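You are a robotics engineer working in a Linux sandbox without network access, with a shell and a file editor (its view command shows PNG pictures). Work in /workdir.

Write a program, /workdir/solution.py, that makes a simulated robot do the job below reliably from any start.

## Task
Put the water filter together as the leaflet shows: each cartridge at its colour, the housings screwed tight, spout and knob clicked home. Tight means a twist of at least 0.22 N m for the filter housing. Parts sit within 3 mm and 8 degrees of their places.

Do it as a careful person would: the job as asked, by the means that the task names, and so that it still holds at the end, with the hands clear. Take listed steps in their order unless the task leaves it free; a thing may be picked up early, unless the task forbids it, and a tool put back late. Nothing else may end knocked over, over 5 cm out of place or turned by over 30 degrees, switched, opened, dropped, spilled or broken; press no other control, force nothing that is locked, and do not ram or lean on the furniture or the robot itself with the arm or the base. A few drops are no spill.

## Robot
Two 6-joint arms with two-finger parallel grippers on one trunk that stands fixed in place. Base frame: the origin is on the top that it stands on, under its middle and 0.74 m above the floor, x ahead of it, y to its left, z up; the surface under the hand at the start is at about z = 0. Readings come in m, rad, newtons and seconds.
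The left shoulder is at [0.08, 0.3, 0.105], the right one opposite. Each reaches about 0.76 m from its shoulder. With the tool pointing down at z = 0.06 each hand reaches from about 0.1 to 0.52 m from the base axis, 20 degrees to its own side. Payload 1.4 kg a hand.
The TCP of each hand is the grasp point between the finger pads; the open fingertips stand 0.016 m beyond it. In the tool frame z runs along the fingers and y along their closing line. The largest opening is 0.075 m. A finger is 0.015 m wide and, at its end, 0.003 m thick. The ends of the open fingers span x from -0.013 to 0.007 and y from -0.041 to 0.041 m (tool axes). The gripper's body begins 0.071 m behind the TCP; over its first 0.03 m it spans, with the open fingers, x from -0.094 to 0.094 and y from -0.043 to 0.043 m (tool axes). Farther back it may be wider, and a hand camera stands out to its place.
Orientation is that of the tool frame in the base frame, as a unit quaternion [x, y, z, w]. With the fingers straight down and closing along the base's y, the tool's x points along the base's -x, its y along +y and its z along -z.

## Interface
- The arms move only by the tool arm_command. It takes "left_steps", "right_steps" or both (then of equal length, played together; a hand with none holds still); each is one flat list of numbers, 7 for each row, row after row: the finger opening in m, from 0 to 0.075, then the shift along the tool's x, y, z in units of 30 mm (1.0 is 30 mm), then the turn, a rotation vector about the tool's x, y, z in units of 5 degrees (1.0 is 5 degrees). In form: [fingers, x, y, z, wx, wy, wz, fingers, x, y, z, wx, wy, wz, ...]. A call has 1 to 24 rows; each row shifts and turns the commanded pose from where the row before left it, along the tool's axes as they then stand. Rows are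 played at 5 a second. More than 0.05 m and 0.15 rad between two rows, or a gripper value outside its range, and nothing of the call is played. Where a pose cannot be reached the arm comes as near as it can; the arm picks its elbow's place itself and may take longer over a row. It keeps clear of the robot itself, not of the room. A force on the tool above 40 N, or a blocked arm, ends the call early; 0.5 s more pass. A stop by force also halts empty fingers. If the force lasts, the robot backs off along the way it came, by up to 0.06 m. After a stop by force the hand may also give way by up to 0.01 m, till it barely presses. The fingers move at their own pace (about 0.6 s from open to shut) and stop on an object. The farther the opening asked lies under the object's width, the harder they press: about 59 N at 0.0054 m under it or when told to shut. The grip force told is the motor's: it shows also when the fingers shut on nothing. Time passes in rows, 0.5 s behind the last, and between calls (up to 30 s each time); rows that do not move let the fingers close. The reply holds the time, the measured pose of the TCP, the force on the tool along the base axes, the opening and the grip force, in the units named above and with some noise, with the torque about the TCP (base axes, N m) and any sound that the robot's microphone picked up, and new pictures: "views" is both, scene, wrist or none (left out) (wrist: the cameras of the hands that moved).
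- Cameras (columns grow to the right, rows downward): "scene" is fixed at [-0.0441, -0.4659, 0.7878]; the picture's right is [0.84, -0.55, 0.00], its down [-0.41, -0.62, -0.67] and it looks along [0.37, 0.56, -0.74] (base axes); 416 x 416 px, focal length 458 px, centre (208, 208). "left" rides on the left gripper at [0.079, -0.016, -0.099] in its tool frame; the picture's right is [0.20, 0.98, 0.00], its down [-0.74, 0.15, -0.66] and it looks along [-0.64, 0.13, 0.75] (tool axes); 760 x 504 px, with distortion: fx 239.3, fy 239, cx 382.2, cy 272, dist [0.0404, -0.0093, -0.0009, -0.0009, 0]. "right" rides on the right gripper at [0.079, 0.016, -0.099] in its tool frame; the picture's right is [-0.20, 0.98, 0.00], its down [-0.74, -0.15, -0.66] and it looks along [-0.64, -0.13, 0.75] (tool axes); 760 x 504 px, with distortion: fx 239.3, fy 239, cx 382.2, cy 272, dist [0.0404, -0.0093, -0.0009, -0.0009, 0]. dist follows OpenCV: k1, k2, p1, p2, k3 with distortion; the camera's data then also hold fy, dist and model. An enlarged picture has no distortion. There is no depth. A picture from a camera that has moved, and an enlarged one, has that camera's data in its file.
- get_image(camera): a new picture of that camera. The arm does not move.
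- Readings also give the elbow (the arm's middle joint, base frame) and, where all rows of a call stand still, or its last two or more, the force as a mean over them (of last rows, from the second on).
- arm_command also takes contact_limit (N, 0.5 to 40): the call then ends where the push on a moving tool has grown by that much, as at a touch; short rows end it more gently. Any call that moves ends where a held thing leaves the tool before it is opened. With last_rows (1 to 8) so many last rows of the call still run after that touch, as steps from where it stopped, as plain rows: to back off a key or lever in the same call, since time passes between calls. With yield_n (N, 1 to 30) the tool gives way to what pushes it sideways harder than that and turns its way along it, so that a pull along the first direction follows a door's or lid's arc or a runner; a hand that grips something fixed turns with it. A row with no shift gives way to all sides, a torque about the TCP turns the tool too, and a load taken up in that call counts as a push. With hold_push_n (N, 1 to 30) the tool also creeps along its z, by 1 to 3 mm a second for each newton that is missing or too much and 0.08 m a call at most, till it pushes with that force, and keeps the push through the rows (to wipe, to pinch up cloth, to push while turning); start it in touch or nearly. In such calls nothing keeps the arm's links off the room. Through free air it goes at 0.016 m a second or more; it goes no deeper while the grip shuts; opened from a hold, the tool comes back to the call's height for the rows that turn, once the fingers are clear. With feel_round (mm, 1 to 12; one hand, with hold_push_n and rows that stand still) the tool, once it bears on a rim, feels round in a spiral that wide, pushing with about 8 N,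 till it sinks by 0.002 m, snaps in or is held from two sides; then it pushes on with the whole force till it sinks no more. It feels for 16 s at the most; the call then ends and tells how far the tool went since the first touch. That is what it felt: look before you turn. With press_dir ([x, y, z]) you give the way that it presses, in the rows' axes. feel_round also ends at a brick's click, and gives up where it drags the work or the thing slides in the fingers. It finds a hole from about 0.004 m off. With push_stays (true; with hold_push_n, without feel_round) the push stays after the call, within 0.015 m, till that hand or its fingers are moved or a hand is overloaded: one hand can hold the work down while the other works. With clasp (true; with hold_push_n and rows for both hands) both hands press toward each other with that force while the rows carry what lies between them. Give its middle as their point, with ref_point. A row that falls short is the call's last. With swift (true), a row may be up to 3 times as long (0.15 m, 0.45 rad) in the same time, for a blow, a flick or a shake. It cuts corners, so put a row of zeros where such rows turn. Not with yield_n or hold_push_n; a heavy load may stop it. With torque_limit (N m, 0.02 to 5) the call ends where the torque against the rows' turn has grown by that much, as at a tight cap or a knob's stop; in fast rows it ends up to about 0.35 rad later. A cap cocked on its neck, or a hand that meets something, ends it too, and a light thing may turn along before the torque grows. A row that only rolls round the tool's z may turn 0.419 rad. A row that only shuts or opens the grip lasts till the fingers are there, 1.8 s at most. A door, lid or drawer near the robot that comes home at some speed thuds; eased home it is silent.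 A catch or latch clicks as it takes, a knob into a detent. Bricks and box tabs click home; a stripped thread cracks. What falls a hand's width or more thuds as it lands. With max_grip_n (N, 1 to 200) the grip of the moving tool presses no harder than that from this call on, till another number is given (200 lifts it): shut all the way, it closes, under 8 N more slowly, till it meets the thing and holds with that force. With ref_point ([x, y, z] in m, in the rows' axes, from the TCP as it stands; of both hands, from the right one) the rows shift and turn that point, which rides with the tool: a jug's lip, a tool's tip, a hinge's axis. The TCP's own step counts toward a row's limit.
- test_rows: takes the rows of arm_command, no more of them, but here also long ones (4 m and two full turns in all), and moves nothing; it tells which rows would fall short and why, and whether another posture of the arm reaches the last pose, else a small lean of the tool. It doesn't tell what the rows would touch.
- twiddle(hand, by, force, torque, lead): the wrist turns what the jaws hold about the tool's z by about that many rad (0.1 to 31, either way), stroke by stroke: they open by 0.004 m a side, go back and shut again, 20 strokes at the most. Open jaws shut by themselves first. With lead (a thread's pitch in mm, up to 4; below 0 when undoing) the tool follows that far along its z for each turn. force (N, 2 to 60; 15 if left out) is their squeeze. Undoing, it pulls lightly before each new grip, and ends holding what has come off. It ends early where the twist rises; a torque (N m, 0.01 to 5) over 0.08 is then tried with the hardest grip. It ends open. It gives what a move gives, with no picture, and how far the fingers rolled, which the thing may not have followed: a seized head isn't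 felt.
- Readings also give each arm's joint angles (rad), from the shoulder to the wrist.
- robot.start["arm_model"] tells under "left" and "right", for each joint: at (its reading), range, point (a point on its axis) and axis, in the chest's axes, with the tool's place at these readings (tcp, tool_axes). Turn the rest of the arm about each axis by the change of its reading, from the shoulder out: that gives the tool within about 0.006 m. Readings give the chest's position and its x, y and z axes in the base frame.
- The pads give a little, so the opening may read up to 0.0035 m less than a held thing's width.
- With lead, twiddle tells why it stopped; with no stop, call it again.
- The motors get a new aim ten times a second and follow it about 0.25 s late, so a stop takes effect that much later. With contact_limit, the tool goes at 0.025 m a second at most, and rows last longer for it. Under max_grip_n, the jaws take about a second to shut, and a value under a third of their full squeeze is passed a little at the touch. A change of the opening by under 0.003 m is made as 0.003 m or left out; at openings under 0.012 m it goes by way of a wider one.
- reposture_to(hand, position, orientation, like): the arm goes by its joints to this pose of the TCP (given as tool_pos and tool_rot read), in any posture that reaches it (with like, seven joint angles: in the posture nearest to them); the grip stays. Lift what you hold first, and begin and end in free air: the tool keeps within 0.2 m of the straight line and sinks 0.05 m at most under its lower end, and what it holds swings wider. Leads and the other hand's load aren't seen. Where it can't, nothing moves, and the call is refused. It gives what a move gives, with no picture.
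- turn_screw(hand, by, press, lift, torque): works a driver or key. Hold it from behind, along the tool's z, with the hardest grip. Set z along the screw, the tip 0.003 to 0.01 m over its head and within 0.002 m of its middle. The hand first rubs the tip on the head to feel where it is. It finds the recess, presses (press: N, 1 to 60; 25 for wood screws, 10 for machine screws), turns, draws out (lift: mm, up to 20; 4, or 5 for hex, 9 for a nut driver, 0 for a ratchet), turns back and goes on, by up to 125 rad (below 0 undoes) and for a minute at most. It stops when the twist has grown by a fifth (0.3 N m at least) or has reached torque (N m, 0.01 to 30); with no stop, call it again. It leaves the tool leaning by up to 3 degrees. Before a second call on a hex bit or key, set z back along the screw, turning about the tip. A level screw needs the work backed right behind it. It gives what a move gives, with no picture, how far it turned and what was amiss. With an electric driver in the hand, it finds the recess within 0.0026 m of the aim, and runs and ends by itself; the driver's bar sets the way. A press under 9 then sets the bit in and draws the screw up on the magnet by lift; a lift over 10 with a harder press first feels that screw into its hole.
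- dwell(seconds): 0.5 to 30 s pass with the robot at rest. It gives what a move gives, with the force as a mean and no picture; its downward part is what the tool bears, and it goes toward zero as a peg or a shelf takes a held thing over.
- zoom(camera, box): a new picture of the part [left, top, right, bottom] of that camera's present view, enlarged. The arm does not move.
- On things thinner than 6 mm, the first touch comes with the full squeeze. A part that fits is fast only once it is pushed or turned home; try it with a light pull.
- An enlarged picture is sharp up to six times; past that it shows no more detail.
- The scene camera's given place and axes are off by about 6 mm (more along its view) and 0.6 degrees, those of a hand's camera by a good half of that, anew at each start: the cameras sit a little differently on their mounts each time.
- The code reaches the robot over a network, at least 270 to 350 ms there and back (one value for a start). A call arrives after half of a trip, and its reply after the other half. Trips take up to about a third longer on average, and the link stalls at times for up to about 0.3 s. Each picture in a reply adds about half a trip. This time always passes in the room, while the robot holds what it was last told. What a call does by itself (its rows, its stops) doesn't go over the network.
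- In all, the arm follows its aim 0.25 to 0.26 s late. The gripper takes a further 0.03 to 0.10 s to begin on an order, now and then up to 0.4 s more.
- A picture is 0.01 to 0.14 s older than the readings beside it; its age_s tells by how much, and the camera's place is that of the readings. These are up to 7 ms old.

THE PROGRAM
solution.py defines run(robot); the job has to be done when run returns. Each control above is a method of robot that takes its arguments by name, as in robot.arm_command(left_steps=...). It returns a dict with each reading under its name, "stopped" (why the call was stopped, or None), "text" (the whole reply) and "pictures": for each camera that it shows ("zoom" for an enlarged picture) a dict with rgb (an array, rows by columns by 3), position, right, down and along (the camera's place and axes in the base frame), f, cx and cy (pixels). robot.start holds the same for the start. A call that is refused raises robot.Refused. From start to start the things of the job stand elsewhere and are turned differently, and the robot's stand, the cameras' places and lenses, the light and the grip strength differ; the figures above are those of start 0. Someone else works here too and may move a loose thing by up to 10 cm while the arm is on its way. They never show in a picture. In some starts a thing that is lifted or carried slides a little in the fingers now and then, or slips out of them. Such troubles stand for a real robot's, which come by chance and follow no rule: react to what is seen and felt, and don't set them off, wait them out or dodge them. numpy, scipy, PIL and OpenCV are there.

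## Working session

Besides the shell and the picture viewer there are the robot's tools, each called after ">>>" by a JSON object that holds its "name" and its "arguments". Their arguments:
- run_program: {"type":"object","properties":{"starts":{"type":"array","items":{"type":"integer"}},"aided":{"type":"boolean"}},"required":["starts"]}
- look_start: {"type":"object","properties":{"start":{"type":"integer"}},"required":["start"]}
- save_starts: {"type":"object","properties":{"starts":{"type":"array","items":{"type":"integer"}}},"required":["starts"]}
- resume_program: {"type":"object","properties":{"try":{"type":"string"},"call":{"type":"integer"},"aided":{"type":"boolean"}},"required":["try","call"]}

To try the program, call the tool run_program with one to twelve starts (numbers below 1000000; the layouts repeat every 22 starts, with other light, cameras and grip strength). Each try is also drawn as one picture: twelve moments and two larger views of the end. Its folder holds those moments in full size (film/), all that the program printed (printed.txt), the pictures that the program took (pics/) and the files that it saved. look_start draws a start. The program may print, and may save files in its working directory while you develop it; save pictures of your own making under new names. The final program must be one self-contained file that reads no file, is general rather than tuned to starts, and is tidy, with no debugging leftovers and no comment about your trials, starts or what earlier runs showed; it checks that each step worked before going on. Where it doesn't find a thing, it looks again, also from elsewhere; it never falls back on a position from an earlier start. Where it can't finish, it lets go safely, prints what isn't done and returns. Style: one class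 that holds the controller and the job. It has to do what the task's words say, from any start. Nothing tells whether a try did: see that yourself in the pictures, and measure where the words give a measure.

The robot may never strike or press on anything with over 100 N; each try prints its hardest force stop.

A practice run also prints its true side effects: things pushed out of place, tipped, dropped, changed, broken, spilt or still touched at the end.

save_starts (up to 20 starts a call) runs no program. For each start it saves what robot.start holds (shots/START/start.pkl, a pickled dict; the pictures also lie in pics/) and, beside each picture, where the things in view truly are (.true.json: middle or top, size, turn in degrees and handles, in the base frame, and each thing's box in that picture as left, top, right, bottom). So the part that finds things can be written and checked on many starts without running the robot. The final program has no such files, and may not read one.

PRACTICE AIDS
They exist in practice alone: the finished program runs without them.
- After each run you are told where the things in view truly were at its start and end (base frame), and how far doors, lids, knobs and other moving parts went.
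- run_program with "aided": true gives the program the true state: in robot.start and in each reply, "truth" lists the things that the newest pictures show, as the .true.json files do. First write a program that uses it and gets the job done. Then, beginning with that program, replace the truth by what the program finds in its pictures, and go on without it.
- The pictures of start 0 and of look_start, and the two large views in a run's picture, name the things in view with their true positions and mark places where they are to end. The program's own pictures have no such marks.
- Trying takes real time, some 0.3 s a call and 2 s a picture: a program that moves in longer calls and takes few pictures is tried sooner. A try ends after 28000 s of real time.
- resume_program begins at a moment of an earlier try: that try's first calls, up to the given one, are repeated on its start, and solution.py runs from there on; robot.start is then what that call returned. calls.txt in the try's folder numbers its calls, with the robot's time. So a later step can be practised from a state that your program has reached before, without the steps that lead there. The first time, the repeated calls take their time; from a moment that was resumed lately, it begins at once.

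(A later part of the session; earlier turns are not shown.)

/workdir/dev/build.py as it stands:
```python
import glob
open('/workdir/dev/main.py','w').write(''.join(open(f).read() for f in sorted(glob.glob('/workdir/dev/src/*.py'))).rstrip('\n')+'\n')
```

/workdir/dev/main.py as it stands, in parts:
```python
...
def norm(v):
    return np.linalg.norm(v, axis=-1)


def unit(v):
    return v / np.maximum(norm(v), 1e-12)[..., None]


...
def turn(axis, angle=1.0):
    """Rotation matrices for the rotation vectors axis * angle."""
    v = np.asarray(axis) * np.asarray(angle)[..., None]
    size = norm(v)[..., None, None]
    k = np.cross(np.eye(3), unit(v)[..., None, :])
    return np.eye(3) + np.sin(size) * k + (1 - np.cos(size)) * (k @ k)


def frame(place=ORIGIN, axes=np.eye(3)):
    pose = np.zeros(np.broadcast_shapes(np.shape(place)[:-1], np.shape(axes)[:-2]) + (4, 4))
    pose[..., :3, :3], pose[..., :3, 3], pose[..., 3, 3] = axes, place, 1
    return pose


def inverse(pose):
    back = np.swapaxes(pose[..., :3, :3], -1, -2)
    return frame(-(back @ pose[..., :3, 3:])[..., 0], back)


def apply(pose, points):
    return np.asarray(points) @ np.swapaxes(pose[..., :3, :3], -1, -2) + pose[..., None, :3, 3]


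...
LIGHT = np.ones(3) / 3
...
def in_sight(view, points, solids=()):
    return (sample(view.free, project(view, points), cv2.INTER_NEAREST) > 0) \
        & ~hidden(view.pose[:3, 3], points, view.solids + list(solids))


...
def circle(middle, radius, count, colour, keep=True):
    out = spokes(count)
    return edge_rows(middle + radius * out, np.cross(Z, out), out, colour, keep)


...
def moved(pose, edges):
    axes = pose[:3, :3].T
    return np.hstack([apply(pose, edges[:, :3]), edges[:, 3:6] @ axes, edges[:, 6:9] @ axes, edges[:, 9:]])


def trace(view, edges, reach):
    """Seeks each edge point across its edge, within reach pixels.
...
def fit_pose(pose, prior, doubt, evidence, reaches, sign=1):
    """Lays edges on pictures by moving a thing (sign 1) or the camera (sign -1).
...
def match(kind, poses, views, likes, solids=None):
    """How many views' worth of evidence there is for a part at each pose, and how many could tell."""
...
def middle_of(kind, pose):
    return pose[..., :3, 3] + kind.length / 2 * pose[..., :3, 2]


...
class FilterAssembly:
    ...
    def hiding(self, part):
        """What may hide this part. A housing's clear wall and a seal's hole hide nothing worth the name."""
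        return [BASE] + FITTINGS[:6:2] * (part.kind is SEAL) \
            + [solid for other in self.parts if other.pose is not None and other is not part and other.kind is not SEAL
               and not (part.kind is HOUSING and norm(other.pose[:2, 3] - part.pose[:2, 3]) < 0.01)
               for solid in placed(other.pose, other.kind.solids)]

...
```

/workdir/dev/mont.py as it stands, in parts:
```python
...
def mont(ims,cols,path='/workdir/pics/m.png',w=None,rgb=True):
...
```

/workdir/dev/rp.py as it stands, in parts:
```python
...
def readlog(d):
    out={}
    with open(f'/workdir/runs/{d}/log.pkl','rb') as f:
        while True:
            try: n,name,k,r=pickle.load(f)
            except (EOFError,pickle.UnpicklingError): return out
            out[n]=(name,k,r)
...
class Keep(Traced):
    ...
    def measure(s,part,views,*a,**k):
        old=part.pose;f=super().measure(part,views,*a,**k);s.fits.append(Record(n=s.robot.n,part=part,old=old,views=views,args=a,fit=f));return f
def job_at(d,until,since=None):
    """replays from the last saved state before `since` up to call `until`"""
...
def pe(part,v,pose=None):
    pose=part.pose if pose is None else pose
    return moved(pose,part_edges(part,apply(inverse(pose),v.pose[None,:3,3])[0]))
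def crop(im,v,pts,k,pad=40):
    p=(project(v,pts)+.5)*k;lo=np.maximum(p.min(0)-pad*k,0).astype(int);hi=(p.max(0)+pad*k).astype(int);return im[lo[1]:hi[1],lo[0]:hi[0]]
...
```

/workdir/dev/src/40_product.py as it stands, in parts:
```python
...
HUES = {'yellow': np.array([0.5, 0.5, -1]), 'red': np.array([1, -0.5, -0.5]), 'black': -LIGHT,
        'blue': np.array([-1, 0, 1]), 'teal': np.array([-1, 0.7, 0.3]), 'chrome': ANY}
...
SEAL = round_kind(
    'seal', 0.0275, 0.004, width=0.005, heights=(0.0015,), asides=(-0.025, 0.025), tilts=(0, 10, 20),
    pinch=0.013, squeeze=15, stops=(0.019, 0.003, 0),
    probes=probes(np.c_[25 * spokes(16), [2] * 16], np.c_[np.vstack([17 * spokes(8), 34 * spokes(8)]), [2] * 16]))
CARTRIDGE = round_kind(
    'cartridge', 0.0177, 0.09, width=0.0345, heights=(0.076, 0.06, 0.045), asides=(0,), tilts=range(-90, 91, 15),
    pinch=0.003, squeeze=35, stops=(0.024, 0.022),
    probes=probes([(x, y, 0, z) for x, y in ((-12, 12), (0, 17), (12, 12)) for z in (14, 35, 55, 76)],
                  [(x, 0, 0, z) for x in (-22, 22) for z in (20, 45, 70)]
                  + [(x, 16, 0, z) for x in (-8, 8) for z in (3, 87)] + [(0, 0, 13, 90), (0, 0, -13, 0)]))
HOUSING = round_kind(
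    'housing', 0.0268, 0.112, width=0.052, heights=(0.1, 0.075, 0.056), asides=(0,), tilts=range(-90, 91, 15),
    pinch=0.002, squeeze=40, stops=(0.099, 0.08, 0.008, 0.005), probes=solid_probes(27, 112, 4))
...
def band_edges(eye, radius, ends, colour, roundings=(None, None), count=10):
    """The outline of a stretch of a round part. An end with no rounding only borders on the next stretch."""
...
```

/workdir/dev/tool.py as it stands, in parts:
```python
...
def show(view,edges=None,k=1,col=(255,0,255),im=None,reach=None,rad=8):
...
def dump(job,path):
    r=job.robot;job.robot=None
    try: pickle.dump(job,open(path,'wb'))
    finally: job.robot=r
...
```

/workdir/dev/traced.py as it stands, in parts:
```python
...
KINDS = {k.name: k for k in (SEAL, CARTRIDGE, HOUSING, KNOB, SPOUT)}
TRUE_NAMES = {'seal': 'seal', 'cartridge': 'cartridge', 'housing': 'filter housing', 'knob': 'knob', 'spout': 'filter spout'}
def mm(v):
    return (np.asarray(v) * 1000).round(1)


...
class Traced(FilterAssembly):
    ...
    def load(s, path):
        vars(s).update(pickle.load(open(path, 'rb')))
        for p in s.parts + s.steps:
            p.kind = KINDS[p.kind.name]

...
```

>>> {"name": "run_program", "arguments": {"starts": [0,5], "aided": true}}

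```text
start 0: the program ran to its end; ended at 512 s after 215 calls; force stops 0; side effects: purifier carbon is still touched; picture: runs/030_start0/film.png
truly, at the start (base frame, m): housing seal middle [0.415, 0.29, 0.021], turned -90.0 degrees; sediment cartridge middle [0.273, 0.345, 0.055], turned -5.0 degrees; housing seal middle [0.415, 0.198, 0.021], turned -90.0 degrees; carbon cartridge middle [0.33, 0.37, 0.055], turned -90.0 degrees; housing seal middle [0.415, 0.106, 0.021], turned -90.0 degrees; ceramic cartridge middle [0.205, 0.399, 0.055], turned 167.0 degrees; filter housing middle [0.245, -0.13, 0.066], turned -90.0 degrees; filter housing middle [0.267, -0.263, 0.037], turned -166.0 degrees; filter housing middle [0.34, -0.175, 0.066], turned -90.0 degrees; filter spout middle [0.43, -0.098, 0.087], turned -90.0 degrees; flow knob middle [0.474, 0.065, 0.021], turned 41.0 degrees; grey filter board middle [0.355, 0.095, 0.014], turned -90.0 degrees; water filter base middle [0.28, 0.095, 0.046], turned -90.0 degrees; leaflet middle [0.644, 0.077, 0.133], turned -92.0 degrees
truly, at the end (base frame, m): housing seal middle [0.28, 0.05, 0.048], turned -90.0 degrees; sediment cartridge middle [0.28, 0.215, 0.107], turned -44.0 degrees; housing seal middle [0.279, 0.215, 0.048], turned -29.0 degrees; carbon cartridge middle [0.221, 0.433, 0.373], turned -63.0 degrees; housing seal middle [0.281, 0.133, 0.048], turned -46.0 degrees; ceramic cartridge middle [0.205, 0.399, 0.055], turned 167.0 degrees; filter housing middle [0.245, -0.13, 0.066], turned -90.0 degrees; filter housing middle [0.267, -0.263, 0.037], turned -166.0 degrees; filter housing middle [0.34, -0.175, 0.066], turned -90.0 degrees; flow knob middle [0.474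, 0.065, 0.021], turned 41.0 degrees
4s   look left fit 146 0.88 
        measure black cartridge n1 good 30 share 1.00 score -0.47/0.72 UNSOUND [-0.2 38.3 93.3] ax [  15.   -5. 1000.] moved [-0.1 -0.3 -0.5] ERR [ 2.5 -1.9 -2.7] tilt 0.9/2
        measure black cartridge n1 good 24 share 0.63 score -0.10/0.70 UNSOUND [ 1.9 36.4 92.3] ax [-68.  73. 995.] moved [-1.7  1.3 -1.8] ERR [ 0.9 -0.3 -4. ] tilt 5.7/2
Setback: the cartridge is not seen between the fingers.
#205 474s === step 4 black cartridge try 13
#207 481s   look left fit 151 0.91 
        measure black cartridge n1 good 29 share 0.97 score -0.65/0.71 UNSOUND [-0.6 38.7 95.4] ax [  11.   -6. 1000.] moved [-0.3 -0.  -0.6] ERR [ 1.9 -1.5 -3.6] tilt 0.7/3
        measure black cartridge n1 good 29 share 0.97 score -0.58/0.73 UNSOUND [-0.5 38.6 95. ] ax [  16.   -9. 1000.] moved [ 0.  -0.2 -1. ] ERR [ 2.2 -1.8 -4. ] tilt 1.0/3
Setback: the cartridge is not seen between the fingers.
#207 481s === step 4 black cartridge try 14
#209 488s   look left fit 146 0.88 
        measure black cartridge n1 good 30 share 1.00 score -0.58/0.65 UNSOUND [-0.7 38.1 96. ] ax [   9.   -2. 1000.] moved [-0.2 -0.2 -0.7] ERR [ 1.7 -2.  -3. ] tilt 0.5/3
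        measure black cartridge n1 good 30 share 1.00 score -0.64/0.69 UNSOUND [-0.6 38.  95.6] ax [  14.   -6. 1000.] moved [ 0.1 -0.5 -1.1] ERR [ 2.  -2.2 -3.4] tilt 0.8/3
Setback: the cartridge is not seen between the fingers.
#209 488s === step 4 black cartridge try 15
#211 496s   look left fit 145 0.87 
        measure black cartridge n1 good 30 share 1.00 score -0.50/0.70 UNSOUND [-1.  37.9 95.9] ax [  10.   -2. 1000.] moved [-0.2 -0.1 -0.4] ERR [ 2.4 -1.2 -3.1] tilt 0.6/3
        measure black cartridge n1 good 30 share 1.00 score -0.55/0.73 UNSOUND [-1.  37.9 95.6] ax [  14.   -4. 1000.] moved [-0.  -0.2 -0.7] ERR [ 2.6 -1.3 -3.4] tilt 0.8/3
Setback: the cartridge is not seen between the fingers.
#211 496s === step 4 black cartridge try 16
#213 503s   look left fit 147 0.89 
        measure black cartridge n1 good 29 share 0.97 score -0.66/0.72 UNSOUND [-1.2 38.  95.8] ax [  11.   -1. 1000.] moved [-0.3 -0.  -0.4] ERR [ 2.3 -1.1 -3.2] tilt 0.6/3
        measure black cartridge n1 good 29 share 0.97 score -0.64/0.73 UNSOUND [-1.1 37.9 95.5] ax [  15.   -4. 1000.] moved [-0.  -0.3 -0.8] ERR [ 2.6 -1.3 -3.5] tilt 0.9/3
Setback: the cartridge is not seen between the fingers.
Not fitted: black cartridge, red cartridge, blue housing, blue housing, blue housing, teal knob, chrome spout.
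#215 512s end; cpu 131

start 5: the program ran to its end; ended at 1161 s after 554 calls; force stops 0; side effects: none; picture: runs/030_start5/film.png
truly, at the start (base frame, m): housing seal middle [0.365, 0.39, 0.021], turned -90.0 degrees; sediment cartridge middle [0.225, 0.403, 0.055], turned -118.0 degrees; housing seal middle [0.365, 0.298, 0.021], turned -90.0 degrees; carbon cartridge middle [0.28, 0.47, 0.055], turned -90.0 degrees; housing seal middle [0.365, 0.206, 0.021], turned -90.0 degrees; ceramic cartridge middle [0.265, 0.542, 0.055], turned 143.0 degrees; filter housing middle [0.195, -0.03, 0.066], turned -90.0 degrees; filter housing middle [0.158, -0.113, 0.037], turned -122.0 degrees; filter spout middle [0.38, 0.002, 0.087], turned -90.0 degrees; flow knob middle [0.445, 0.068, 0.021], turned -177.0 degrees; grey filter board middle [0.305, 0.195, 0.014], turned -90.0 degrees; leaflet middle [0.59, 0.216, 0.133], turned -89.0 degrees; water filter base middle [0.23, 0.195, 0.046], turned -90.0 degrees
truly, at the end (base frame, m): housing seal middle [0.229, 0.152, 0.048], turned 179.0 degrees; sediment cartridge middle [0.23, 0.315, 0.107], turned -150.0 degrees; housing seal middle [0.23, 0.315, 0.048], turned -16.0 degrees; carbon cartridge middle [0.231, 0.233, 0.107], turned -120.0 degrees; housing seal middle [0.231, 0.233, 0.048], turned -1.0 degrees; ceramic cartridge middle [0.23, 0.151, 0.107], turned 57.0 degrees; filter housing middle [0.231, 0.315, 0.106], turned 1.0 degrees; filter housing middle [0.158, -0.113, 0.037], turned -122.0 degrees; filter housing middle [0.23, 0.233, 0.114], turned -138.0 degrees; filter spout middle [0.38, 0.001, 0.087], turned -90.0 degrees; flow knob middle [0.445, 0.068, 0.021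], turned -177.0 degrees; water filter base middle [0.23, 0.195, 0.046], turned -90.0 degrees
ep 7 blue housing try 3
#445 961s screw left tilt 12 x 105
#447 964s   look left fit 180 0.89 
Setback: row 1 steps farther than a row can; nothing moved.
#453 976s === step 7 blue housing try 4
#453 976s screw left tilt 12 x 105
#455 979s   look left fit 183 0.9 
Setback: row 1 steps farther than a row can; nothing moved.
#461 990s === step 7 blue housing try 5
#461 990s screw left tilt 12 x 105
#463 993s   look left fit 182 0.9 
Setback: row 1 steps farther than a row can; nothing moved.
#469 1005s === step 7 blue housing try 6
#469 1005s screw left tilt 12 x 105
#471 1008s   look left fit 181 0.9 
Setback: row 1 steps farther than a row can; nothing moved.
#477 1019s === step 7 blue housing try 7
#477 1019s screw left tilt 12 x 105
#479 1022s   look left fit 184 0.91 
Setback: row 1 steps farther than a row can; nothing moved.
#485 1033s === step 7 blue housing try 8
#485 1033s screw left tilt 12 x 105
#487 1036s   look left fit 181 0.89 
Setback: row 1 steps farther than a row can; nothing moved.
#493 1048s === step 7 blue housing try 9
#493 1048s screw left tilt 12 x 105
#495 1050s   look left fit 186 0.91 
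Setback: row 1 steps farther than a row can; nothing moved.
#501 1062s === step 7 blue housing try 10
#501 1062s screw left tilt 12 x 105
#503 1065s   look left fit 183 0.9 
Setback: row 1 steps farther than a row can; nothing moved.
#509 1077s === step 7 blue housing try 11
#509 1077s screw left tilt 12 x 105
#511 1080s   look left fit 177 0.87 
Setback: row 1 steps farther than a row can; nothing moved.
#517 1092s === step 7 blue housing try 12
#517 1092s screw left tilt 12 x 105
#519 1094s   look left fit 183 0.9 
Setback: row 1 steps farther than a row can; nothing moved.
#525 1106s === step 7 blue housing try 13
#525 1106s screw left tilt 12 x 105
#527 1109s   look left fit 177 0.87 
Setback: row 1 steps farther than a row can; nothing moved.
#533 1120s === step 7 blue housing try 14
#533 1120s screw left tilt 12 x 105
#535 1123s   look left fit 179 0.9 
Setback: row 1 steps farther than a row can; nothing moved.
#537 1127s === step 7 blue housing try 15
#537 1127s screw left tilt 12 x 105
#539 1132s   look left fit 175 0.86 
Setback: row 1 steps farther than a row can; nothing moved.
#545 1143s === step 7 blue housing try 16
#545 1143s screw left tilt 12 x 105
#547 1146s   look left fit 180 0.89 
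Setback: row 1 steps farther than a row can; nothing moved.
Not fitted: blue housing, blue housing, teal knob, chrome spout.
#554 1161s end; cpu 80
```

```bash
cd /workdir; cat > dev/pl.sh <<'EOF'
#!/bin/bash
# pl.sh dir from to : compact printed.txt between call numbers
awk -v a=${2:-0} -v b=${3:-99999} '{ if (match($0,/^#[0-9]+/)) n=substr($0,2,RLENGTH-1)+0; if (n>=a && n<=b) print }' /workdir/runs/$1/printed.txt | sed -E 's/ +/ /g; s/\[ /[/g; s/measure //; s/good //; s/share //; s/score //' | cut -c1-170
EOF
chmod +x dev/pl.sh; dev/pl.sh 030_start5 43 446 | grep -v "  look\| look left fit [0-9]* [0-9.]* $"
```

```text
#43 127s prepared; station [224.3 195.4 -0. ] ['yellow', 'black', 'red']
 chrome spout [150.2 -159.3 10.8] ax [-1. -68. 998.] vote inf ERR [0.4 -0.4 -1.9] tilt 3.9/4
 teal knob [214.6 -126.7 10. ] ax [0. 0. 1000.] vote 1.0 ERR [-0.4 0.3 -0. ] tilt 0.0/0
 blue housing [59.8 -270. 10. ] ax [-0. -0. 1000.] vote 1.76 ERR [-0.2 0. 0. ] tilt 0.0/0
 blue housing [-35.2 -224.9 10. ] ax [0. 0. 1000.] vote 1.28 ERR [-0.2 0.1 0. ] tilt 0.0/0
 blue housing [-22.4 -334.6 36.8] ax [-876. 482. 0.] vote 0.67 ERR [0.5 0.4 -0.2] tilt 90.0/90
 red cartridge [34.8 346. 10. ] ax [-0. -0. 1000.] vote inf ERR [-0.2 -1. 0. ] tilt 0.0/0
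 yellow cartridge [-5.2 207.7 10. ] ax [0. -0. 1000.] vote inf ERR [-0.2 -0.3 0. ] tilt 0.0/0
 black cartridge [49.4 274.7 10. ] ax [0. -0. 1000.] vote inf ERR [-0.6 -0.3 0. ] tilt 0.0/0
 black seal [134.6 10.7 19. ] ax [-0. -0. 1000.] vote inf ERR [-0.4 -0.3 -0. ] tilt 0.0/0
 black seal [134.5 102.5 19. ] ax [0. -0. 1000.] vote inf ERR [-0.5 -0.5 -0. ] tilt 0.0/0
 black seal [134.7 194.4 19. ] ax [-0. -0. 1000.] vote inf ERR [-0.3 -0.6 -0. ] tilt 0.0/0
#43 127s === step 0 black seal try 1
#43 127s take black seal [134.5 102.5 19. ] ax [0. -0. 1000.] left tilt 0 at [25. -1. 14.5]
 black seal n1 39 0.64 0.54/0.63 [134.3 104.4 18.1] ax [4. -1. 1000.] moved [-0.2 1.9 -0.9] ERR [-0.7 1.4 -0.9] tilt 0.2/0
#49 172s shut 5.4 16.0
 black seal n1 44 0.98 0.58/0.58 [133.2 103.8 46.1] ax [6. 1. 1000.] moved [0.3 -0.2 -0.9] ERR [0.2 1.8 -0.9] tilt 0.3/0
 black seal n1 45 1.00 0.73/0.73 [1.8 117.1 93.2] ax [-6. -0. 1000.] moved [0.2 -0.7 -0.7] ERR [-1.2 0.1 0.2] tilt 0.4/0
#56 186s lower 19.0 [0.1 120.2 83.4] ax [3. -1. 1000.]
 black seal n1 45 1.00 0.72/0.72 [0.5 119.7 82.8] ax [3. 4. 1000.] moved [0. -0.6 -0.4] ERR [-0.5 -0.3 0.8] tilt 0.3/0
#60 191s lower 3.0 [-0.4 120.6 67.2] ax [0. -2. 1000.]
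 black seal n1 37 0.82 0.72/0.72 [-0.2 119.7 67.1] ax [5. -1. 1000.] moved [0.3 -0.7 0.2] ERR [-1.2 0.7 0.1] tilt 0.3/1
#63 194s lower 0 [-0. 120.8 64.8] ax [0. 0. 1000.]
#65 199s === step 0 black seal try 2
 black seal n1 25 0.86 0.50/0.50 [-0.8 119.4 44.9] ax [-15. -13. 1000.] moved [-0.8 -0.6 -0.6] ERR [0.2 -0.6 -1.1] tilt 1.1/0
#74 212s === step 0 black seal try 3
#74 212s === step 1 black seal try 1
#74 212s take black seal [134.6 10.7 19. ] ax [-0. -0. 1000.] left tilt 0 at [-25. -1. 14.5]
 black seal n1 41 0.67 0.42/0.51 [134.4 12. 19.3] ax [-2. 1. 1000.] moved [-0.2 1.3 0.3] ERR [-0.6 1. 0.3] tilt 0.1/0
#81 229s shut 5.4 16.4
 black seal n1 39 0.97 0.56/0.56 [135.5 12.9 49.5] ax [-16. 7. 1000.] moved [-0.5 0.4 0.5] ERR [-0.5 0.9 -0.5] tilt 1.0/1
 black seal n1 40 1.00 0.62/0.62 [0.9 37.9 92.2] ax [-2. -6. 1000.] moved [0.2 -0.1 -0.4] ERR [-1.1 -0.1 0.2] tilt 0.4/1
#89 246s lower 19.0 [-0.5 37.8 83. ] ax [1. -2. 1000.]
 black seal n1 40 1.00 0.62/0.62 [-0.4 37.6 82.2] ax [4. -6. 1000.] moved [0.4 -0.4 -0.5] ERR [-0.4 -0.4 0.2] tilt 0.4/1
#96 255s lower 3.0 [-0.3 38.6 67.4] ax [2. 4. 1000.]
 black seal n1 39 0.97 0.62/0.62 [-0.1 37.3 67.5] ax [-1. 0. 1000.] moved [0.3 -0.4 -0.1] ERR [-1.1 -0.6 0.5] tilt 0.1/1
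#98 257s lower 0 [0.1 38. 63.9] ax [2. -1. 1000.]
#100 261s === step 1 black seal try 2
 black seal n1 27 1.00 0.50/0.50 [0.1 38.4 45.6] ax [-6. 5. 1000.] moved [0. 0.4 0.1] ERR [-1. 0.4 -0.4] tilt 0.4/0
#108 275s === step 1 black seal try 3
#108 275s === step 2 black seal try 1
#108 275s take black seal [134.7 194.4 19. ] ax [-0. -0. 1000.] left tilt 0 at [25. 1. 14.5]
 black seal n1 40 0.66 0.22/0.64 [134.1 194. 17.6] ax [1. 4. 1000.] moved [-0.7 -0.3 -1.4] ERR [-0.9 -1. -1.4] tilt 0.2/0
#116 295s shut 5.4 16.6
 black seal n1 33 0.82 0.18/0.49 [136.7 192.4 45.8] ax [14. -9. 1000.] moved [1. -0.5 -0.6] ERR [-1.3 -0.6 -3.2] tilt 1.0/1
 black seal n1 39 0.97 0.62/0.62 [1.3 -42.7 91.2] ax [7. -6. 1000.] moved [0.4 -0.4 -0.9] ERR [-0.7 -0.7 0.2] tilt 0.5/1
#122 309s lower 19.0 [0.1 -44. 84. ] ax [1. -0. 1000.]
 black seal n1 38 0.95 0.62/0.62 [0.6 -44.4 83.3] ax [4. -5. 1000.] moved [0.4 -0.3 -0.3] ERR [-0.4 -0.4 0.3] tilt 0.4/1
#124 312s lower 3.0 [0.7 -43.9 67.5] ax [4. 1. 1000.]
 black seal n1 40 1.00 0.62/0.62 [0.5 -45.2 67.3] ax [3. -2. 1000.] moved [0.1 -0.7 -0.5] ERR [-0.5 -0.2 0.3] tilt 0.2/1
#130 319s lower 0 [0.4 -44.4 64.4] ax [-1. 1. 1000.]
#132 324s === step 2 black seal try 2
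 black seal n1 24 0.86 0.50/0.50 [-0.7 -43.4 45.1] ax [-15. -6. 1000.] moved [-0.7 0.6 -0.4] ERR [0.3 -0.4 -0.9] tilt 0.9/0
#139 335s === step 2 black seal try 3
#139 335s === step 3 yellow cartridge try 1
#139 335s take yellow cartridge [-5.2 207.7 10. ] ax [0. -0. 1000.] left tilt 15 at [0.1 0.1 48.2]
 yellow cartridge n1 63 0.94 1.00/1.00 [-4.7 208.8 7.5] ax [10. 11. 1000.] moved [0.9 1.6 -2.5] ERR [0.7 1.3 -2.5] tilt 0.8/0
#145 351s shut 34.2 31.0
 yellow cartridge n1 25 0.93 0.83/0.83 [-4.8 206.8 34.5] ax [24. 38. 999.] moved [0.4 -0. -0.9] ERR [1.3 1.5 -2.5] tilt 2.6/0
 yellow cartridge n1 25 0.93 0.83/0.83 [-1.6 118.7 94.8] ax [10. 7. 1000.] moved [0.7 -0.3 -1. ] ERR [2.9 2. -3.3] tilt 0.7/2
#150 361s lower 24.0 [-0.1 119.9 85.7] ax [1. 3. 1000.]
 yellow cartridge n1 25 0.93 0.83/0.83 [0. 119.1 84.9] ax [8. 7. 1000.] moved [0.5 -0.3 -0.6] ERR [3.4 1.5 -4.1] tilt 0.6/3
#152 363s lower 22.0 [-0.7 119.9 83.6] ax [-1. 4. 1000.]
#154 367s press 2.5 [0.2 120.9 61.9] ax [-0. 2. 1000.] [1.1, 0.2, 0.5] 
 yellow cartridge n1 63 0.94 1.00/1.00 [1. 120.5 59.4] ax [17. 8. 1000.] moved [1.7 0.9 -2.1] ERR [1.7 0.9 -2.6] tilt 1.1/0
#158 373s === step 3 yellow cartridge try 2
#158 373s === step 4 black cartridge try 1
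#158 373s take black cartridge [49.4 274.7 10. ] ax [0. -0. 1000.] left tilt 30 at [-0.5 -0.3 79.1]
 black cartridge n1 67 0.99 0.95/0.95 [50.7 275.9 7.4] ax [16. 12. 1000.] moved [2.1 1.8 -2.6] ERR [1.5 1.4 -2.6] tilt 1.2/0
#165 389s shut 35.2 31.0
#167 391s look left fit 13 0.54 UNSOUND
 black cartridge n1 41 0.95 0.45/0.88 [46.7 273. 34.8] ax [46. 43. 998.] moved [0.3 -0.2 -0. ] ERR [1.8 1.9 -3.3] tilt 3.6/1
 black cartridge n1 42 0.98 0.83/0.83 [-1.8 36.8 95.8] ax [10. 11. 1000.] moved [-0.2 -0.1 -0.7] ERR [2.7 0.4 -3.2] tilt 0.9/2
#175 407s lower 24.0 [-0.4 37.7 86. ] ax [-4. 4. 1000.]
 black cartridge n1 42 0.95 0.91/0.91 [-0.3 37. 85.7] ax [-0. 5. 1000.] moved [0.1 -0.6 -0.2] ERR [2.6 0.3 -3.3] tilt 0.3/3
#177 409s lower 22.0 [-0.5 37.3 83.4] ax [4. 0. 1000.]
#179 413s press 2.5 [-1. 38. 60.4] ax [12. 0. 1000.] [0.4, 0.6, 1.8] 
 black cartridge n1 64 0.94 0.69/0.69 [0.5 38.3 59.2] ax [29. 5. 1000.] moved [1.8 0.5 -2.3] ERR [2.8 0.5 -2.8] tilt 1.7/0
#183 419s === step 4 black cartridge try 2
#183 419s === step 5 red cartridge try 1
#183 419s take red cartridge [34.8 346. 10. ] ax [-0. -0. 1000.] left tilt 15 at [0.1 0.1 48.2]
 red cartridge n1 62 0.93 1.00/1.00 [35.4 347.7 7.3] ax [8. 13. 1000.] moved [1. 2.2 -2.7] ERR [0.8 1.3 -2.7] tilt 0.9/0
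#192 440s shut 34.9 30.4
 red cartridge n1 24 0.86 0.83/0.83 [32.8 343.5 34.8] ax [34. 45. 998.] moved [0.2 0.4 -0.6] ERR [1.3 1.5 -2.2] tilt 3.2/1
 red cartridge n1 27 0.96 0.83/0.83 [-0.9 -43.4 95.3] ax [11. -11. 1000.] moved [0.1 0.1 -0.7] ERR [2.6 -1.9 -3.7] tilt 0.9/2
#200 457s lower 24.0 [-0.6 -43.9 85.3] ax [1. -0. 1000.]
 red cartridge n1 28 1.00 0.83/0.83 [-0.3 -43.9 84.9] ax [7. -5. 1000.] moved [0.2 -0.2 -0.4] ERR [3. -2.1 -4.1] tilt 0.5/3
#207 466s lower 22.0 [-1.7 -43.9 83.5] ax [-1. -2. 1000.]
#209 469s press 2.5 [0.1 -43.6 60. ] ax [3. -6. 1000.] [2.1, -1.1, 1.2] 
 red cartridge n1 63 0.94 1.00/1.00 [0.7 -44.6 59.1] ax [16. -12. 1000.] moved [1.4 -1.2 -2.4] ERR [1.4 -1.2 -2.9] tilt 1.1/0
#213 475s === step 5 red cartridge try 2
#213 475s === step 6 blue housing try 1
#213 475s take blue housing [-35.2 -224.9 10. ] ax [0. 0. 1000.] left tilt 45 at [-0.2 0.7 77.1]
 blue housing n1 73 0.89 0.93/0.93 [-35. -226. 9.1] ax [2. 1. 1000.] moved [0.4 -1.1 -0.9] ERR [0.2 -1. -0.9] tilt 0.2/0
#219 490s shut 52.5 36.6
 blue housing n1 47 0.78 0.59/0.80 [-39.3 -221.5 36.9] ax [17. -22. 1000.] moved [0.3 0.3 -0.5] ERR [-0.3 -0.7 -1.1] tilt 1.6/1
 blue housing n1 21 0.36 0.68/0.81 [-3.8 116.8 164.1] ax [14. 11. 1000.] moved [-1.8 -1.7 -2.5] ERR [-0.9 -0.6 -3.9] tilt 1.0/0
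 blue housing n1 25 0.45 0.65/0.78 [-2.6 117.9 164.3] ax [-17. -17. 1000.] moved [-2.4 -2.1 -2.2] ERR [-1.6 -1. -3.7] tilt 1.4/0
#228 509s lower 99.0 [0.5 119.4 158.4] ax [3. -1. 1000.]
 blue housing n1 25 0.44 0.68/0.81 [0.4 118.7 158.8] ax [6. 3. 1000.] moved [0.4 -0.8 -0.2] ERR [-1.2 -1.1 -4.2] tilt 0.4/2
 blue housing n1 25 0.44 0.68/0.81 [0.2 118.5 158.6] ax [16. 11. 1000.] moved [0.6 -0.6 -0.4] ERR [-0.9 -0.9 -4.4] tilt 1.1/2
#235 518s lower 80.0 [-2. 119.6 139.5] ax [8. 1. 1000.]
 blue housing n1 24 0.42 0.68/0.81 [-2.2 118.9 138.4] ax [13. -1. 1000.] moved [-0.2 -0.7 -0.4] ERR [-1.5 -1.1 -3.6] tilt 0.7/1
 blue housing n1 24 0.43 0.68/0.81 [-1.6 119.5 138.7] ax [-7. -17. 1000.] moved [-0.6 -1. -0. ] ERR [-2. -1.5 -3.3] tilt 1.0/1
#240 527s lower 8.0 [0.1 119.5 67.2] ax [0. -0. 1000.]
 blue housing n1 25 0.44 0.55/0.81 [0.4 119.9 65.8] ax [-8. -6. 1000.] moved [-0. -0.4 -0.7] ERR [-2.1 -1.4 -4.2] tilt 0.6/2
 blue housing n1 25 0.42 0.49/0.80 [5.6 122.4 66.2] ax [-134. -69. 988.] moved [-1.9 -1.5 -0.9] ERR [-3.9 -2.5 -4.4] tilt 8.7/2
#244 532s lower 5.0 [0.7 120.5 64.5] ax [-5. -1. 1000.]
#246 535s press 2.5 [-0.2 120.4 61.3] ax [3. -0. 1000.] [0.0, 0.0, 2.5] 
 blue housing n1 72 0.86 0.73/1.00 [0.2 120.4 57.6] ax [-1. -2. 1000.] moved [0.2 0.3 -1.4] ERR [0.2 0.3 -1.4] tilt 0.1/0
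#250 540s === step 6 blue housing try 2
#250 540s screw left tilt 12 x 105
Setback: row 1 steps farther than a row can; nothing moved.
#259 558s === step 6 blue housing try 3
#259 558s screw left tilt 12 x 105
Setback: row 1 steps farther than a row can; nothing moved.
#267 575s === step 6 blue housing try 4
#267 575s screw left tilt 12 x 105
Setback: row 1 steps farther than a row can; nothing moved.
#278 604s === step 6 blue housing try 5
#278 604s screw left tilt 12 x 105
Setback: row 1 steps farther than a row can; nothing moved.
#290 635s === step 6 blue housing try 6
#290 635s screw left tilt 12 x 105
Setback: row 1 steps farther than a row can; nothing moved.
#294 643s === step 6 blue housing try 7
#294 643s screw left tilt 12 x 105
Setback: row 1 steps farther than a row can; nothing moved.
#305 669s === step 6 blue housing try 8
#305 669s screw left tilt 12 x 105
Setback: row 1 steps farther than a row can; nothing moved.
#313 686s === step 6 blue housing try 9
#313 686s screw left tilt 12 x 105
Setback: row 1 steps farther than a row can; nothing moved.
#321 704s === step 6 blue housing try 10
#321 704s screw left tilt 18 x 105
#329 723s stroke 11 8 twist 0.01
#334 736s stroke 11 8 twist 0.07
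#338 748s stroke 11 8 twist 0.09
#342 760s stroke 11 8 twist 0.03
#347 774s stroke 11 8 twist 0.05
#352 787s stroke 11 8 twist 0.09
#358 801s stroke 11 8 twist 0.06
#362 814s stroke 11 8 twist 0.4
#366 823s stroke 15 4 twist 0.32
#370 832s stroke 21 4 twist 0.36
#379 847s stroke 28 4 twist 0.6
 blue housing n1 74 0.89 0.60/1.00 [0.1 119.9 49.1] ax [-1. -1. 1000.] moved [0. -0.2 -0.4] ERR [-1. -0.2 -0.9] tilt 0.1/0
#382 851s === step 6 blue housing try 11
#382 851s === step 7 blue housing try 1
#382 851s take blue housing [59.8 -270. 10. ] ax [-0. -0. 1000.] left tilt 45 at [-0.4 0.6 77.1]
 blue housing n1 83 0.97 1.00/1.00 [60.2 -270.4 9.3] ax [1. -0. 1000.] moved [0.4 -0.4 -0.7] ERR [0.3 -0.4 -0.7] tilt 0.1/0
#393 874s shut 52.8 36.0
#395 876s look left fit 14 0.93 UNSOUND
 blue housing n1 52 0.85 0.60/0.87 [55.6 -270.1 34.2] ax [-14. -29. 1000.] moved [0.7 0.2 0.4] ERR [-1.2 -1.7 -0.8] tilt 1.8/2
 blue housing n1 51 0.82 0.76/0.87 [-7.5 34.7 164.8] ax [12. 20. 1000.] moved [-0.1 -0.9 -0.5] ERR [0.2 0.8 -2.2] tilt 1.4/1
#404 893s lower 99.0 [-0.6 35.5 157. ] ax [3. -5. 1000.]
 blue housing n1 49 0.79 0.76/0.87 [-0.8 35.1 158.1] ax [4. 7. 1000.] moved [0.1 -0.3 -0.2] ERR [1.4 0.5 -1.9] tilt 0.4/1
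#411 902s lower 80.0 [-1.6 36.4 137.2] ax [6. -4. 1000.]
 blue housing n1 49 0.79 0.62/0.81 [-2.1 35.7 137. ] ax [13. -0. 1000.] moved [-0.1 -0.5 -0.2] ERR [1.7 0.7 -2. ] tilt 0.7/1
#418 913s lower 8.0 [-0.3 37. 66.6] ax [1. -0. 1000.]
 blue housing n1 18 0.29 0.65/0.83 UNSOUND [-0.7 36.3 64. ] ax [-7. -6. 1000.] moved [-0.5 -0.6 -2.4] ERR [0.9 0.9 -4. ] tilt 0.6/1
 blue housing n1 25 0.40 0.67/0.82 [6.4 35.4 63.7] ax [-161. -0. 987.] moved [-2. -1.1 -3.4] ERR [-0.6 0.4 -5.1] tilt 9.3/1
#425 922s lower 5.0 [2.2 35.7 66. ] ax [-15. 3. 1000.]
#427 925s press 2.5 [1.2 35.4 60.4] ax [-13. -3. 1000.] [3.1, 1.1, 1.4] 
 blue housing n1 74 0.86 0.73/1.00 [0.4 38.2 57.8] ax [2. 1. 1000.] moved [0.6 0.2 -1.2] ERR [0.6 0.2 -1.2] tilt 0.1/0
#431 931s === step 7 blue housing try 2
#431 931s screw left tilt 12 x 105
Setback: row 1 steps farther than a row can; nothing moved.
#445 961s === step 7 blue housing try 3
#445 961s screw left tilt 12 x 105
```

```bash
cd /workdir/dev; cat > coll.py <<'EOF'
"""coll.py dirs: gathers single-view fits with truth into fits/<dir>.pkl"""
from rp import *
import io,contextlib
os.makedirs('fits',exist_ok=True)
for d in sys.argv[1:]:
    log=readlog(d);ns=sorted(int(re.findall(r'state(\d+)',f)[0]) for f in glob.glob(f'/workdir/runs/{d}/state*.pkl'))+[max(log)];data=[];seen=set()
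    for a,b in zip(ns,ns[1:]):
        with contextlib.redirect_stdout(io.StringIO()):
            try: j=job_at(d,b,a)
            except Exception as e: print(e,file=sys.stderr);continue
        for f in j.fits:
            if len(f.views)==1 and hasattr(f.views[0],'tool') and f.n not in seen and f.n>a:
                T=log[f.n][2].get('truth',[]);B=[t for t in T if t['name']=='water filter base']
                if B: b0=frame(np.array(B[0]['centre'])*[1,1,0],turn(Z,math.radians(B[0]['yaw']+90)))
                k=f.part.kind;T=[t for t in T if TRUE_NAMES[k.name] in t['name'] and (k is not HOUSING or 'seal' not in t['name'])]
                if not T: continue
                P=apply(inverse(b0),np.array([t['centre'] for t in T]));i=np.argmin(norm(P-middle_of(k,f.fit.pose)));seen.add(f.n)
                v=Record(**{x:y for x,y in vars(f.views[0]).items() if x!='arm'});v.image=v.image.astype(np.float16)
                data.append(Record(d=d,n=f.n,kind=k.name,colour=f.part.colour,view=v,old=f.old,pose=f.fit.pose,args=f.args,true=P[i],t=T[i],held=f.args[0] is f.views[0].tool,hiding=f.hiding))
    pickle.dump(data,open(f'fits/{d}.pkl','wb'));print(d,len(data))
EOF
python - <<'EOF'
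s=open('/workdir/dev/rp.py').read()
s=s.replace("args=a,fit=f))","args=a,fit=f,hiding=s.hiding(part)))")
s+='''
def loadfits(kind=None,pat='*'):
    out=[x for f in sorted(glob.glob(f'/workdir/dev/fits/{pat}.pkl')) for x in pickle.load(open(f,'rb')) if kind in(None,x.kind)]
    for x in out: x.view.image=x.view.image.astype(np.float32);x.kind=KINDS[x.kind]
    return out
def xpic(x,pose=None,k=3,edges=True):
    pose=x.pose if pose is None else pose;v=x.view;e=pe(x,v,pose);e=e[in_sight(v,e[:,:3],x.hiding)]
    im=crop(show(v,e if edges else None,k,reach=2,rad=12),v,apply(pose,x.kind.skin[:,:3]),k,15).copy();cv2.putText(im,f'{x.d[4:]} {x.n}',(5,20),0,.7,(255,0,0),2);return im
def fitto(im,w,h):
    s=min(w/im.shape[1],h/im.shape[0]);return cv2.resize(im,None,fx=s,fy=s,interpolation=cv2.INTER_AREA if s<1 else cv2.INTER_CUBIC)
'''
open('/workdir/dev/rp.py','w').write(s)
EOF
(python coll.py 030_start0 &  python coll.py 030_start5; wait); cat > a.py <<'EOF'
from rp import *
D=loadfits();print([(x.d[-1],x.n,x.kind.name[:2],x.held) for x in D if x.kind is not SEAL])
S=[x for x in D if x.kind is CARTRIDGE]
mont([fitto(xpic(x),500,500) for x in [S[i] for i in (0,2,5,7)]+[x for x in S if x.d[-1]=='5' and x.n in(151,176)]],3)
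EOF
python a.py
```

```text
030_start5 48
030_start0 41
[('0', 144, 'ca', False), ('0', 152, 'ca', True), ('0', 154, 'ca', True), ('0', 161, 'ca', True), ('0', 171, 'ca', False), ('0', 173, 'ca', False), ('0', 180, 'ca', True), ('0', 183, 'ca', True), ('0', 185, 'ca', True), ('0', 187, 'ca', True), ('0', 189, 'ca', True), ('0', 191, 'ca', True), ('0', 193, 'ca', True), ('0', 195, 'ca', True), ('0', 197, 'ca', True), ('0', 199, 'ca', True), ('0', 201, 'ca', True), ('0', 203, 'ca', True), ('0', 205, 'ca', True), ('0', 207, 'ca', True), ('0', 209, 'ca', True), ('0', 211, 'ca', True), ('0', 213, 'ca', True), ('5', 141, 'ca', False), ('5', 147, 'ca', True), ('5', 149, 'ca', True), ('5', 151, 'ca', True), ('5', 158, 'ca', False), ('5', 160, 'ca', False), ('5', 167, 'ca', True), ('5', 170, 'ca', True), ('5', 176, 'ca', True), ('5', 183, 'ca', False), ('5', 186, 'ca', False), ('5', 194, 'ca', True), ('5', 197, 'ca', True), ('5', 201, 'ca', True), ('5', 213, 'ca', False), ('5', 215, 'ho', False), ('5', 221, 'ho', True), ('5', 224, 'ho', True), ('5', 229, 'ho', True), ('5', 236, 'ho', True), ('5', 241, 'ho', True), ('5', 250, 'ho', False), ('5', 382, 'ho', False), ('5', 385, 'ho', False), ('5', 395, 'ho', True), ('5', 398, 'ho', True), ('5', 405, 'ho', True), ('5', 412, 'ho', True), ('5', 419, 'ho', True), ('5', 431, 'ho', False)]
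```

View /workdir/pics/m.png

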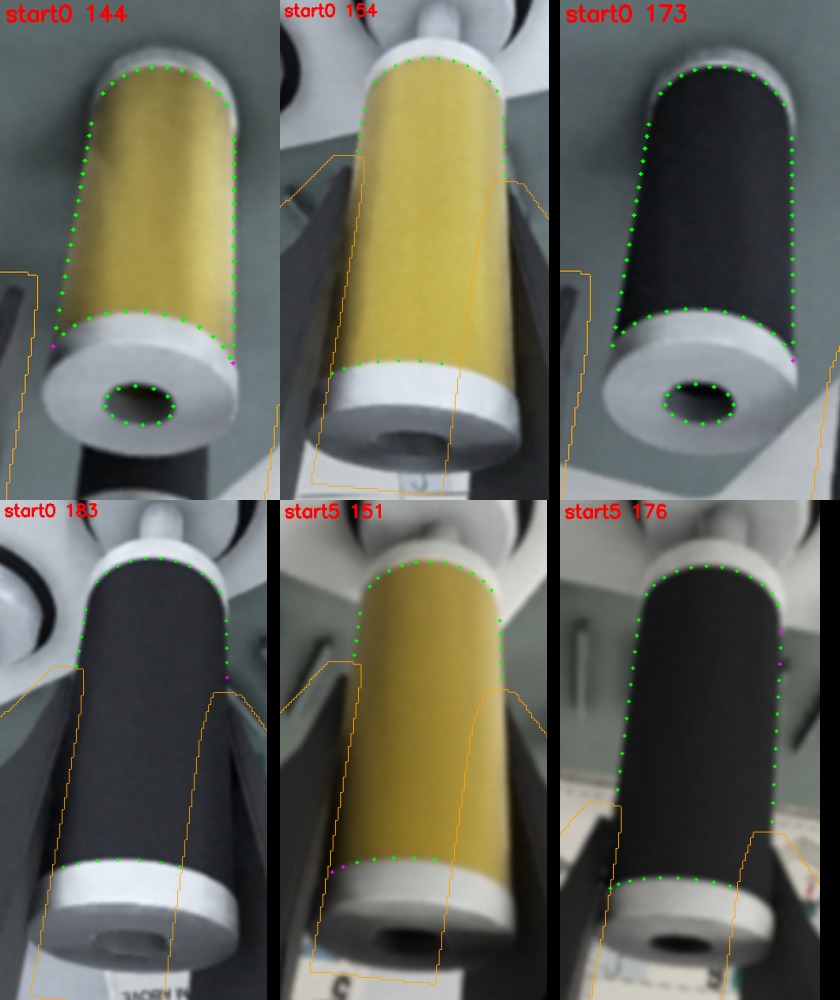

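```bash
cd /workdir/dev; cat > a.py <<'EOF'
from rp import *
D=[x for x in loadfits('cartridge') if not(x.d[-1]=='0' and x.n>186)]
def edges(x,eye,P):
    bores=[circle(z*Z,P[2],12,-LIGHT,way*unit(eye-z*Z)[2]>.35) for z,way in((0,-1),(.09,1))]
    return np.vstack([band_edges(eye,P[0],(P[1],.09-P[1]),HUES[x.colour],count=16)]+bores)
for P in ([17.7,8,6.5],[17.3,8,6.5],[17,8,6.5],[17.3,7,6.5],[17,7,6.5],[17,7.5,6.3],[17.2,7.5,6.3],[17,6,6.3],[16.8,7,6.3]):
    out=[]
    for held in (True,False):
        E=[];res=[];A=[]
        for x in D:
            if x.held!=held: continue
            v=x.view
            def ev(q,_):
                e=moved(q,edges(x,apply(inverse(q),v.pose[None,:3,3])[0],np.array(P)/1000));return [(v,e[in_sight(v,e[:,:3],x.hiding)])]
            f=fit_pose(x.pose,x.pose,np.diag([.01,.01,.01,.1,.1,.1])**2,ev,(3,3,2,2,2));m=middle_of(x.kind,f.pose);E.append(v.pose[:3,:3].T@(m-x.true))
            A.append(math.degrees(math.acos(f.pose[2,2]))-x.t.get('tilt',0))
            off,_,ok=trace(v,ev(f.pose,0)[0][1],2);res+=list(off[ok&(abs(off)<1)])
        out+=[mm(np.mean(E,0)),mm(np.std(E,0)),f'tilt {np.mean(A):.1f} {np.std(A):.1f}',len(res),round(np.mean(res),2),round(np.std(res),2),'|']
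    print(P,*out)
S=loadfits('housing')
mont([fitto(xpic(x),520,620) for x in S if x.n in(221,224,241,405,419,250)],3)
EOF
python a.py
```

```text
[17.7, 8, 6.5] [ 0.2 -1.6  4.9] [0.3 0.5 1.1] tilt 0.3 2.4 449 -0.03 0.23 | [ 0.2 -1.8  4.1] [0.2 0.4 0.6] tilt 1.7 0.4 578 -0.02 0.26 |
[17.3, 8, 6.5] [ 0.2 -1.1  1.1] [0.3 0.3 0.9] tilt -0.5 1.5 445 -0.01 0.17 | [ 0.2 -1.4  1.7] [0.2 0.2 0.6] tilt 1.0 0.3 580 0.03 0.25 |
[17, 8, 6.5] [ 0.1 -0.8 -1.8] [0.3 0.3 0.8] tilt 0.0 0.5 445 -0.0 0.16 | [ 0.2 -0.9 -0.5] [0.2 0.2 0.8] tilt 0.4 0.3 580 0.06 0.32 |
[17.3, 7, 6.5] [ 0.1 -1.   0.1] [0.3 0.3 0.8] tilt 0.5 0.4 445 0.0 0.17 | [ 0.2 -1.   0.8] [0.2 0.2 0.7] tilt 0.5 0.2 571 -0.07 0.25 |
[17, 7, 6.5] [ 0.1 -0.7 -2.6] [0.3 0.2 0.8] tilt 1.5 0.8 469 0.03 0.21 | [ 0.2 -0.5 -1.4] [0.2 0.2 0.7] tilt 1.1 0.2 572 -0.05 0.3 |
[17, 7.5, 6.3] [ 0.1 -0.8 -2.3] [0.3 0.3 0.7] tilt 0.8 0.6 445 0.01 0.17 | [ 0.2 -0.6 -1.1] [0.2 0.2 0.6] tilt 0.4 0.2 578 0.03 0.25 |
[17.2, 7.5, 6.3] [ 0.1 -1.  -0.4] [0.3 0.3 0.8] tilt 0.1 0.4 445 -0.0 0.17 | [ 0.2 -0.9  0.3] [0.2 0.2 0.6] tilt 0.2 0.1 578 0.01 0.22 |
[17, 6, 6.3] [ 0.3  0.7 -2.5] [0.4 0.8 1.1] tilt 0.5 1.5 375 -0.0 0.23 | [ 0.2 -0.1 -2.3] [0.2 0.1 0.7] tilt 2.5 0.2 551 -0.07 0.28 |
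[16.8, 7, 6.3] [ 0.1 -0.7 -3.8] [0.4 0.4 1.5] tilt 2.0 1.1 483 0.06 0.25 | [ 0.2 -0.1 -3. ] [0.2 0.3 0.6] tilt 1.5 0.2 575 -0.01 0.31 |
```

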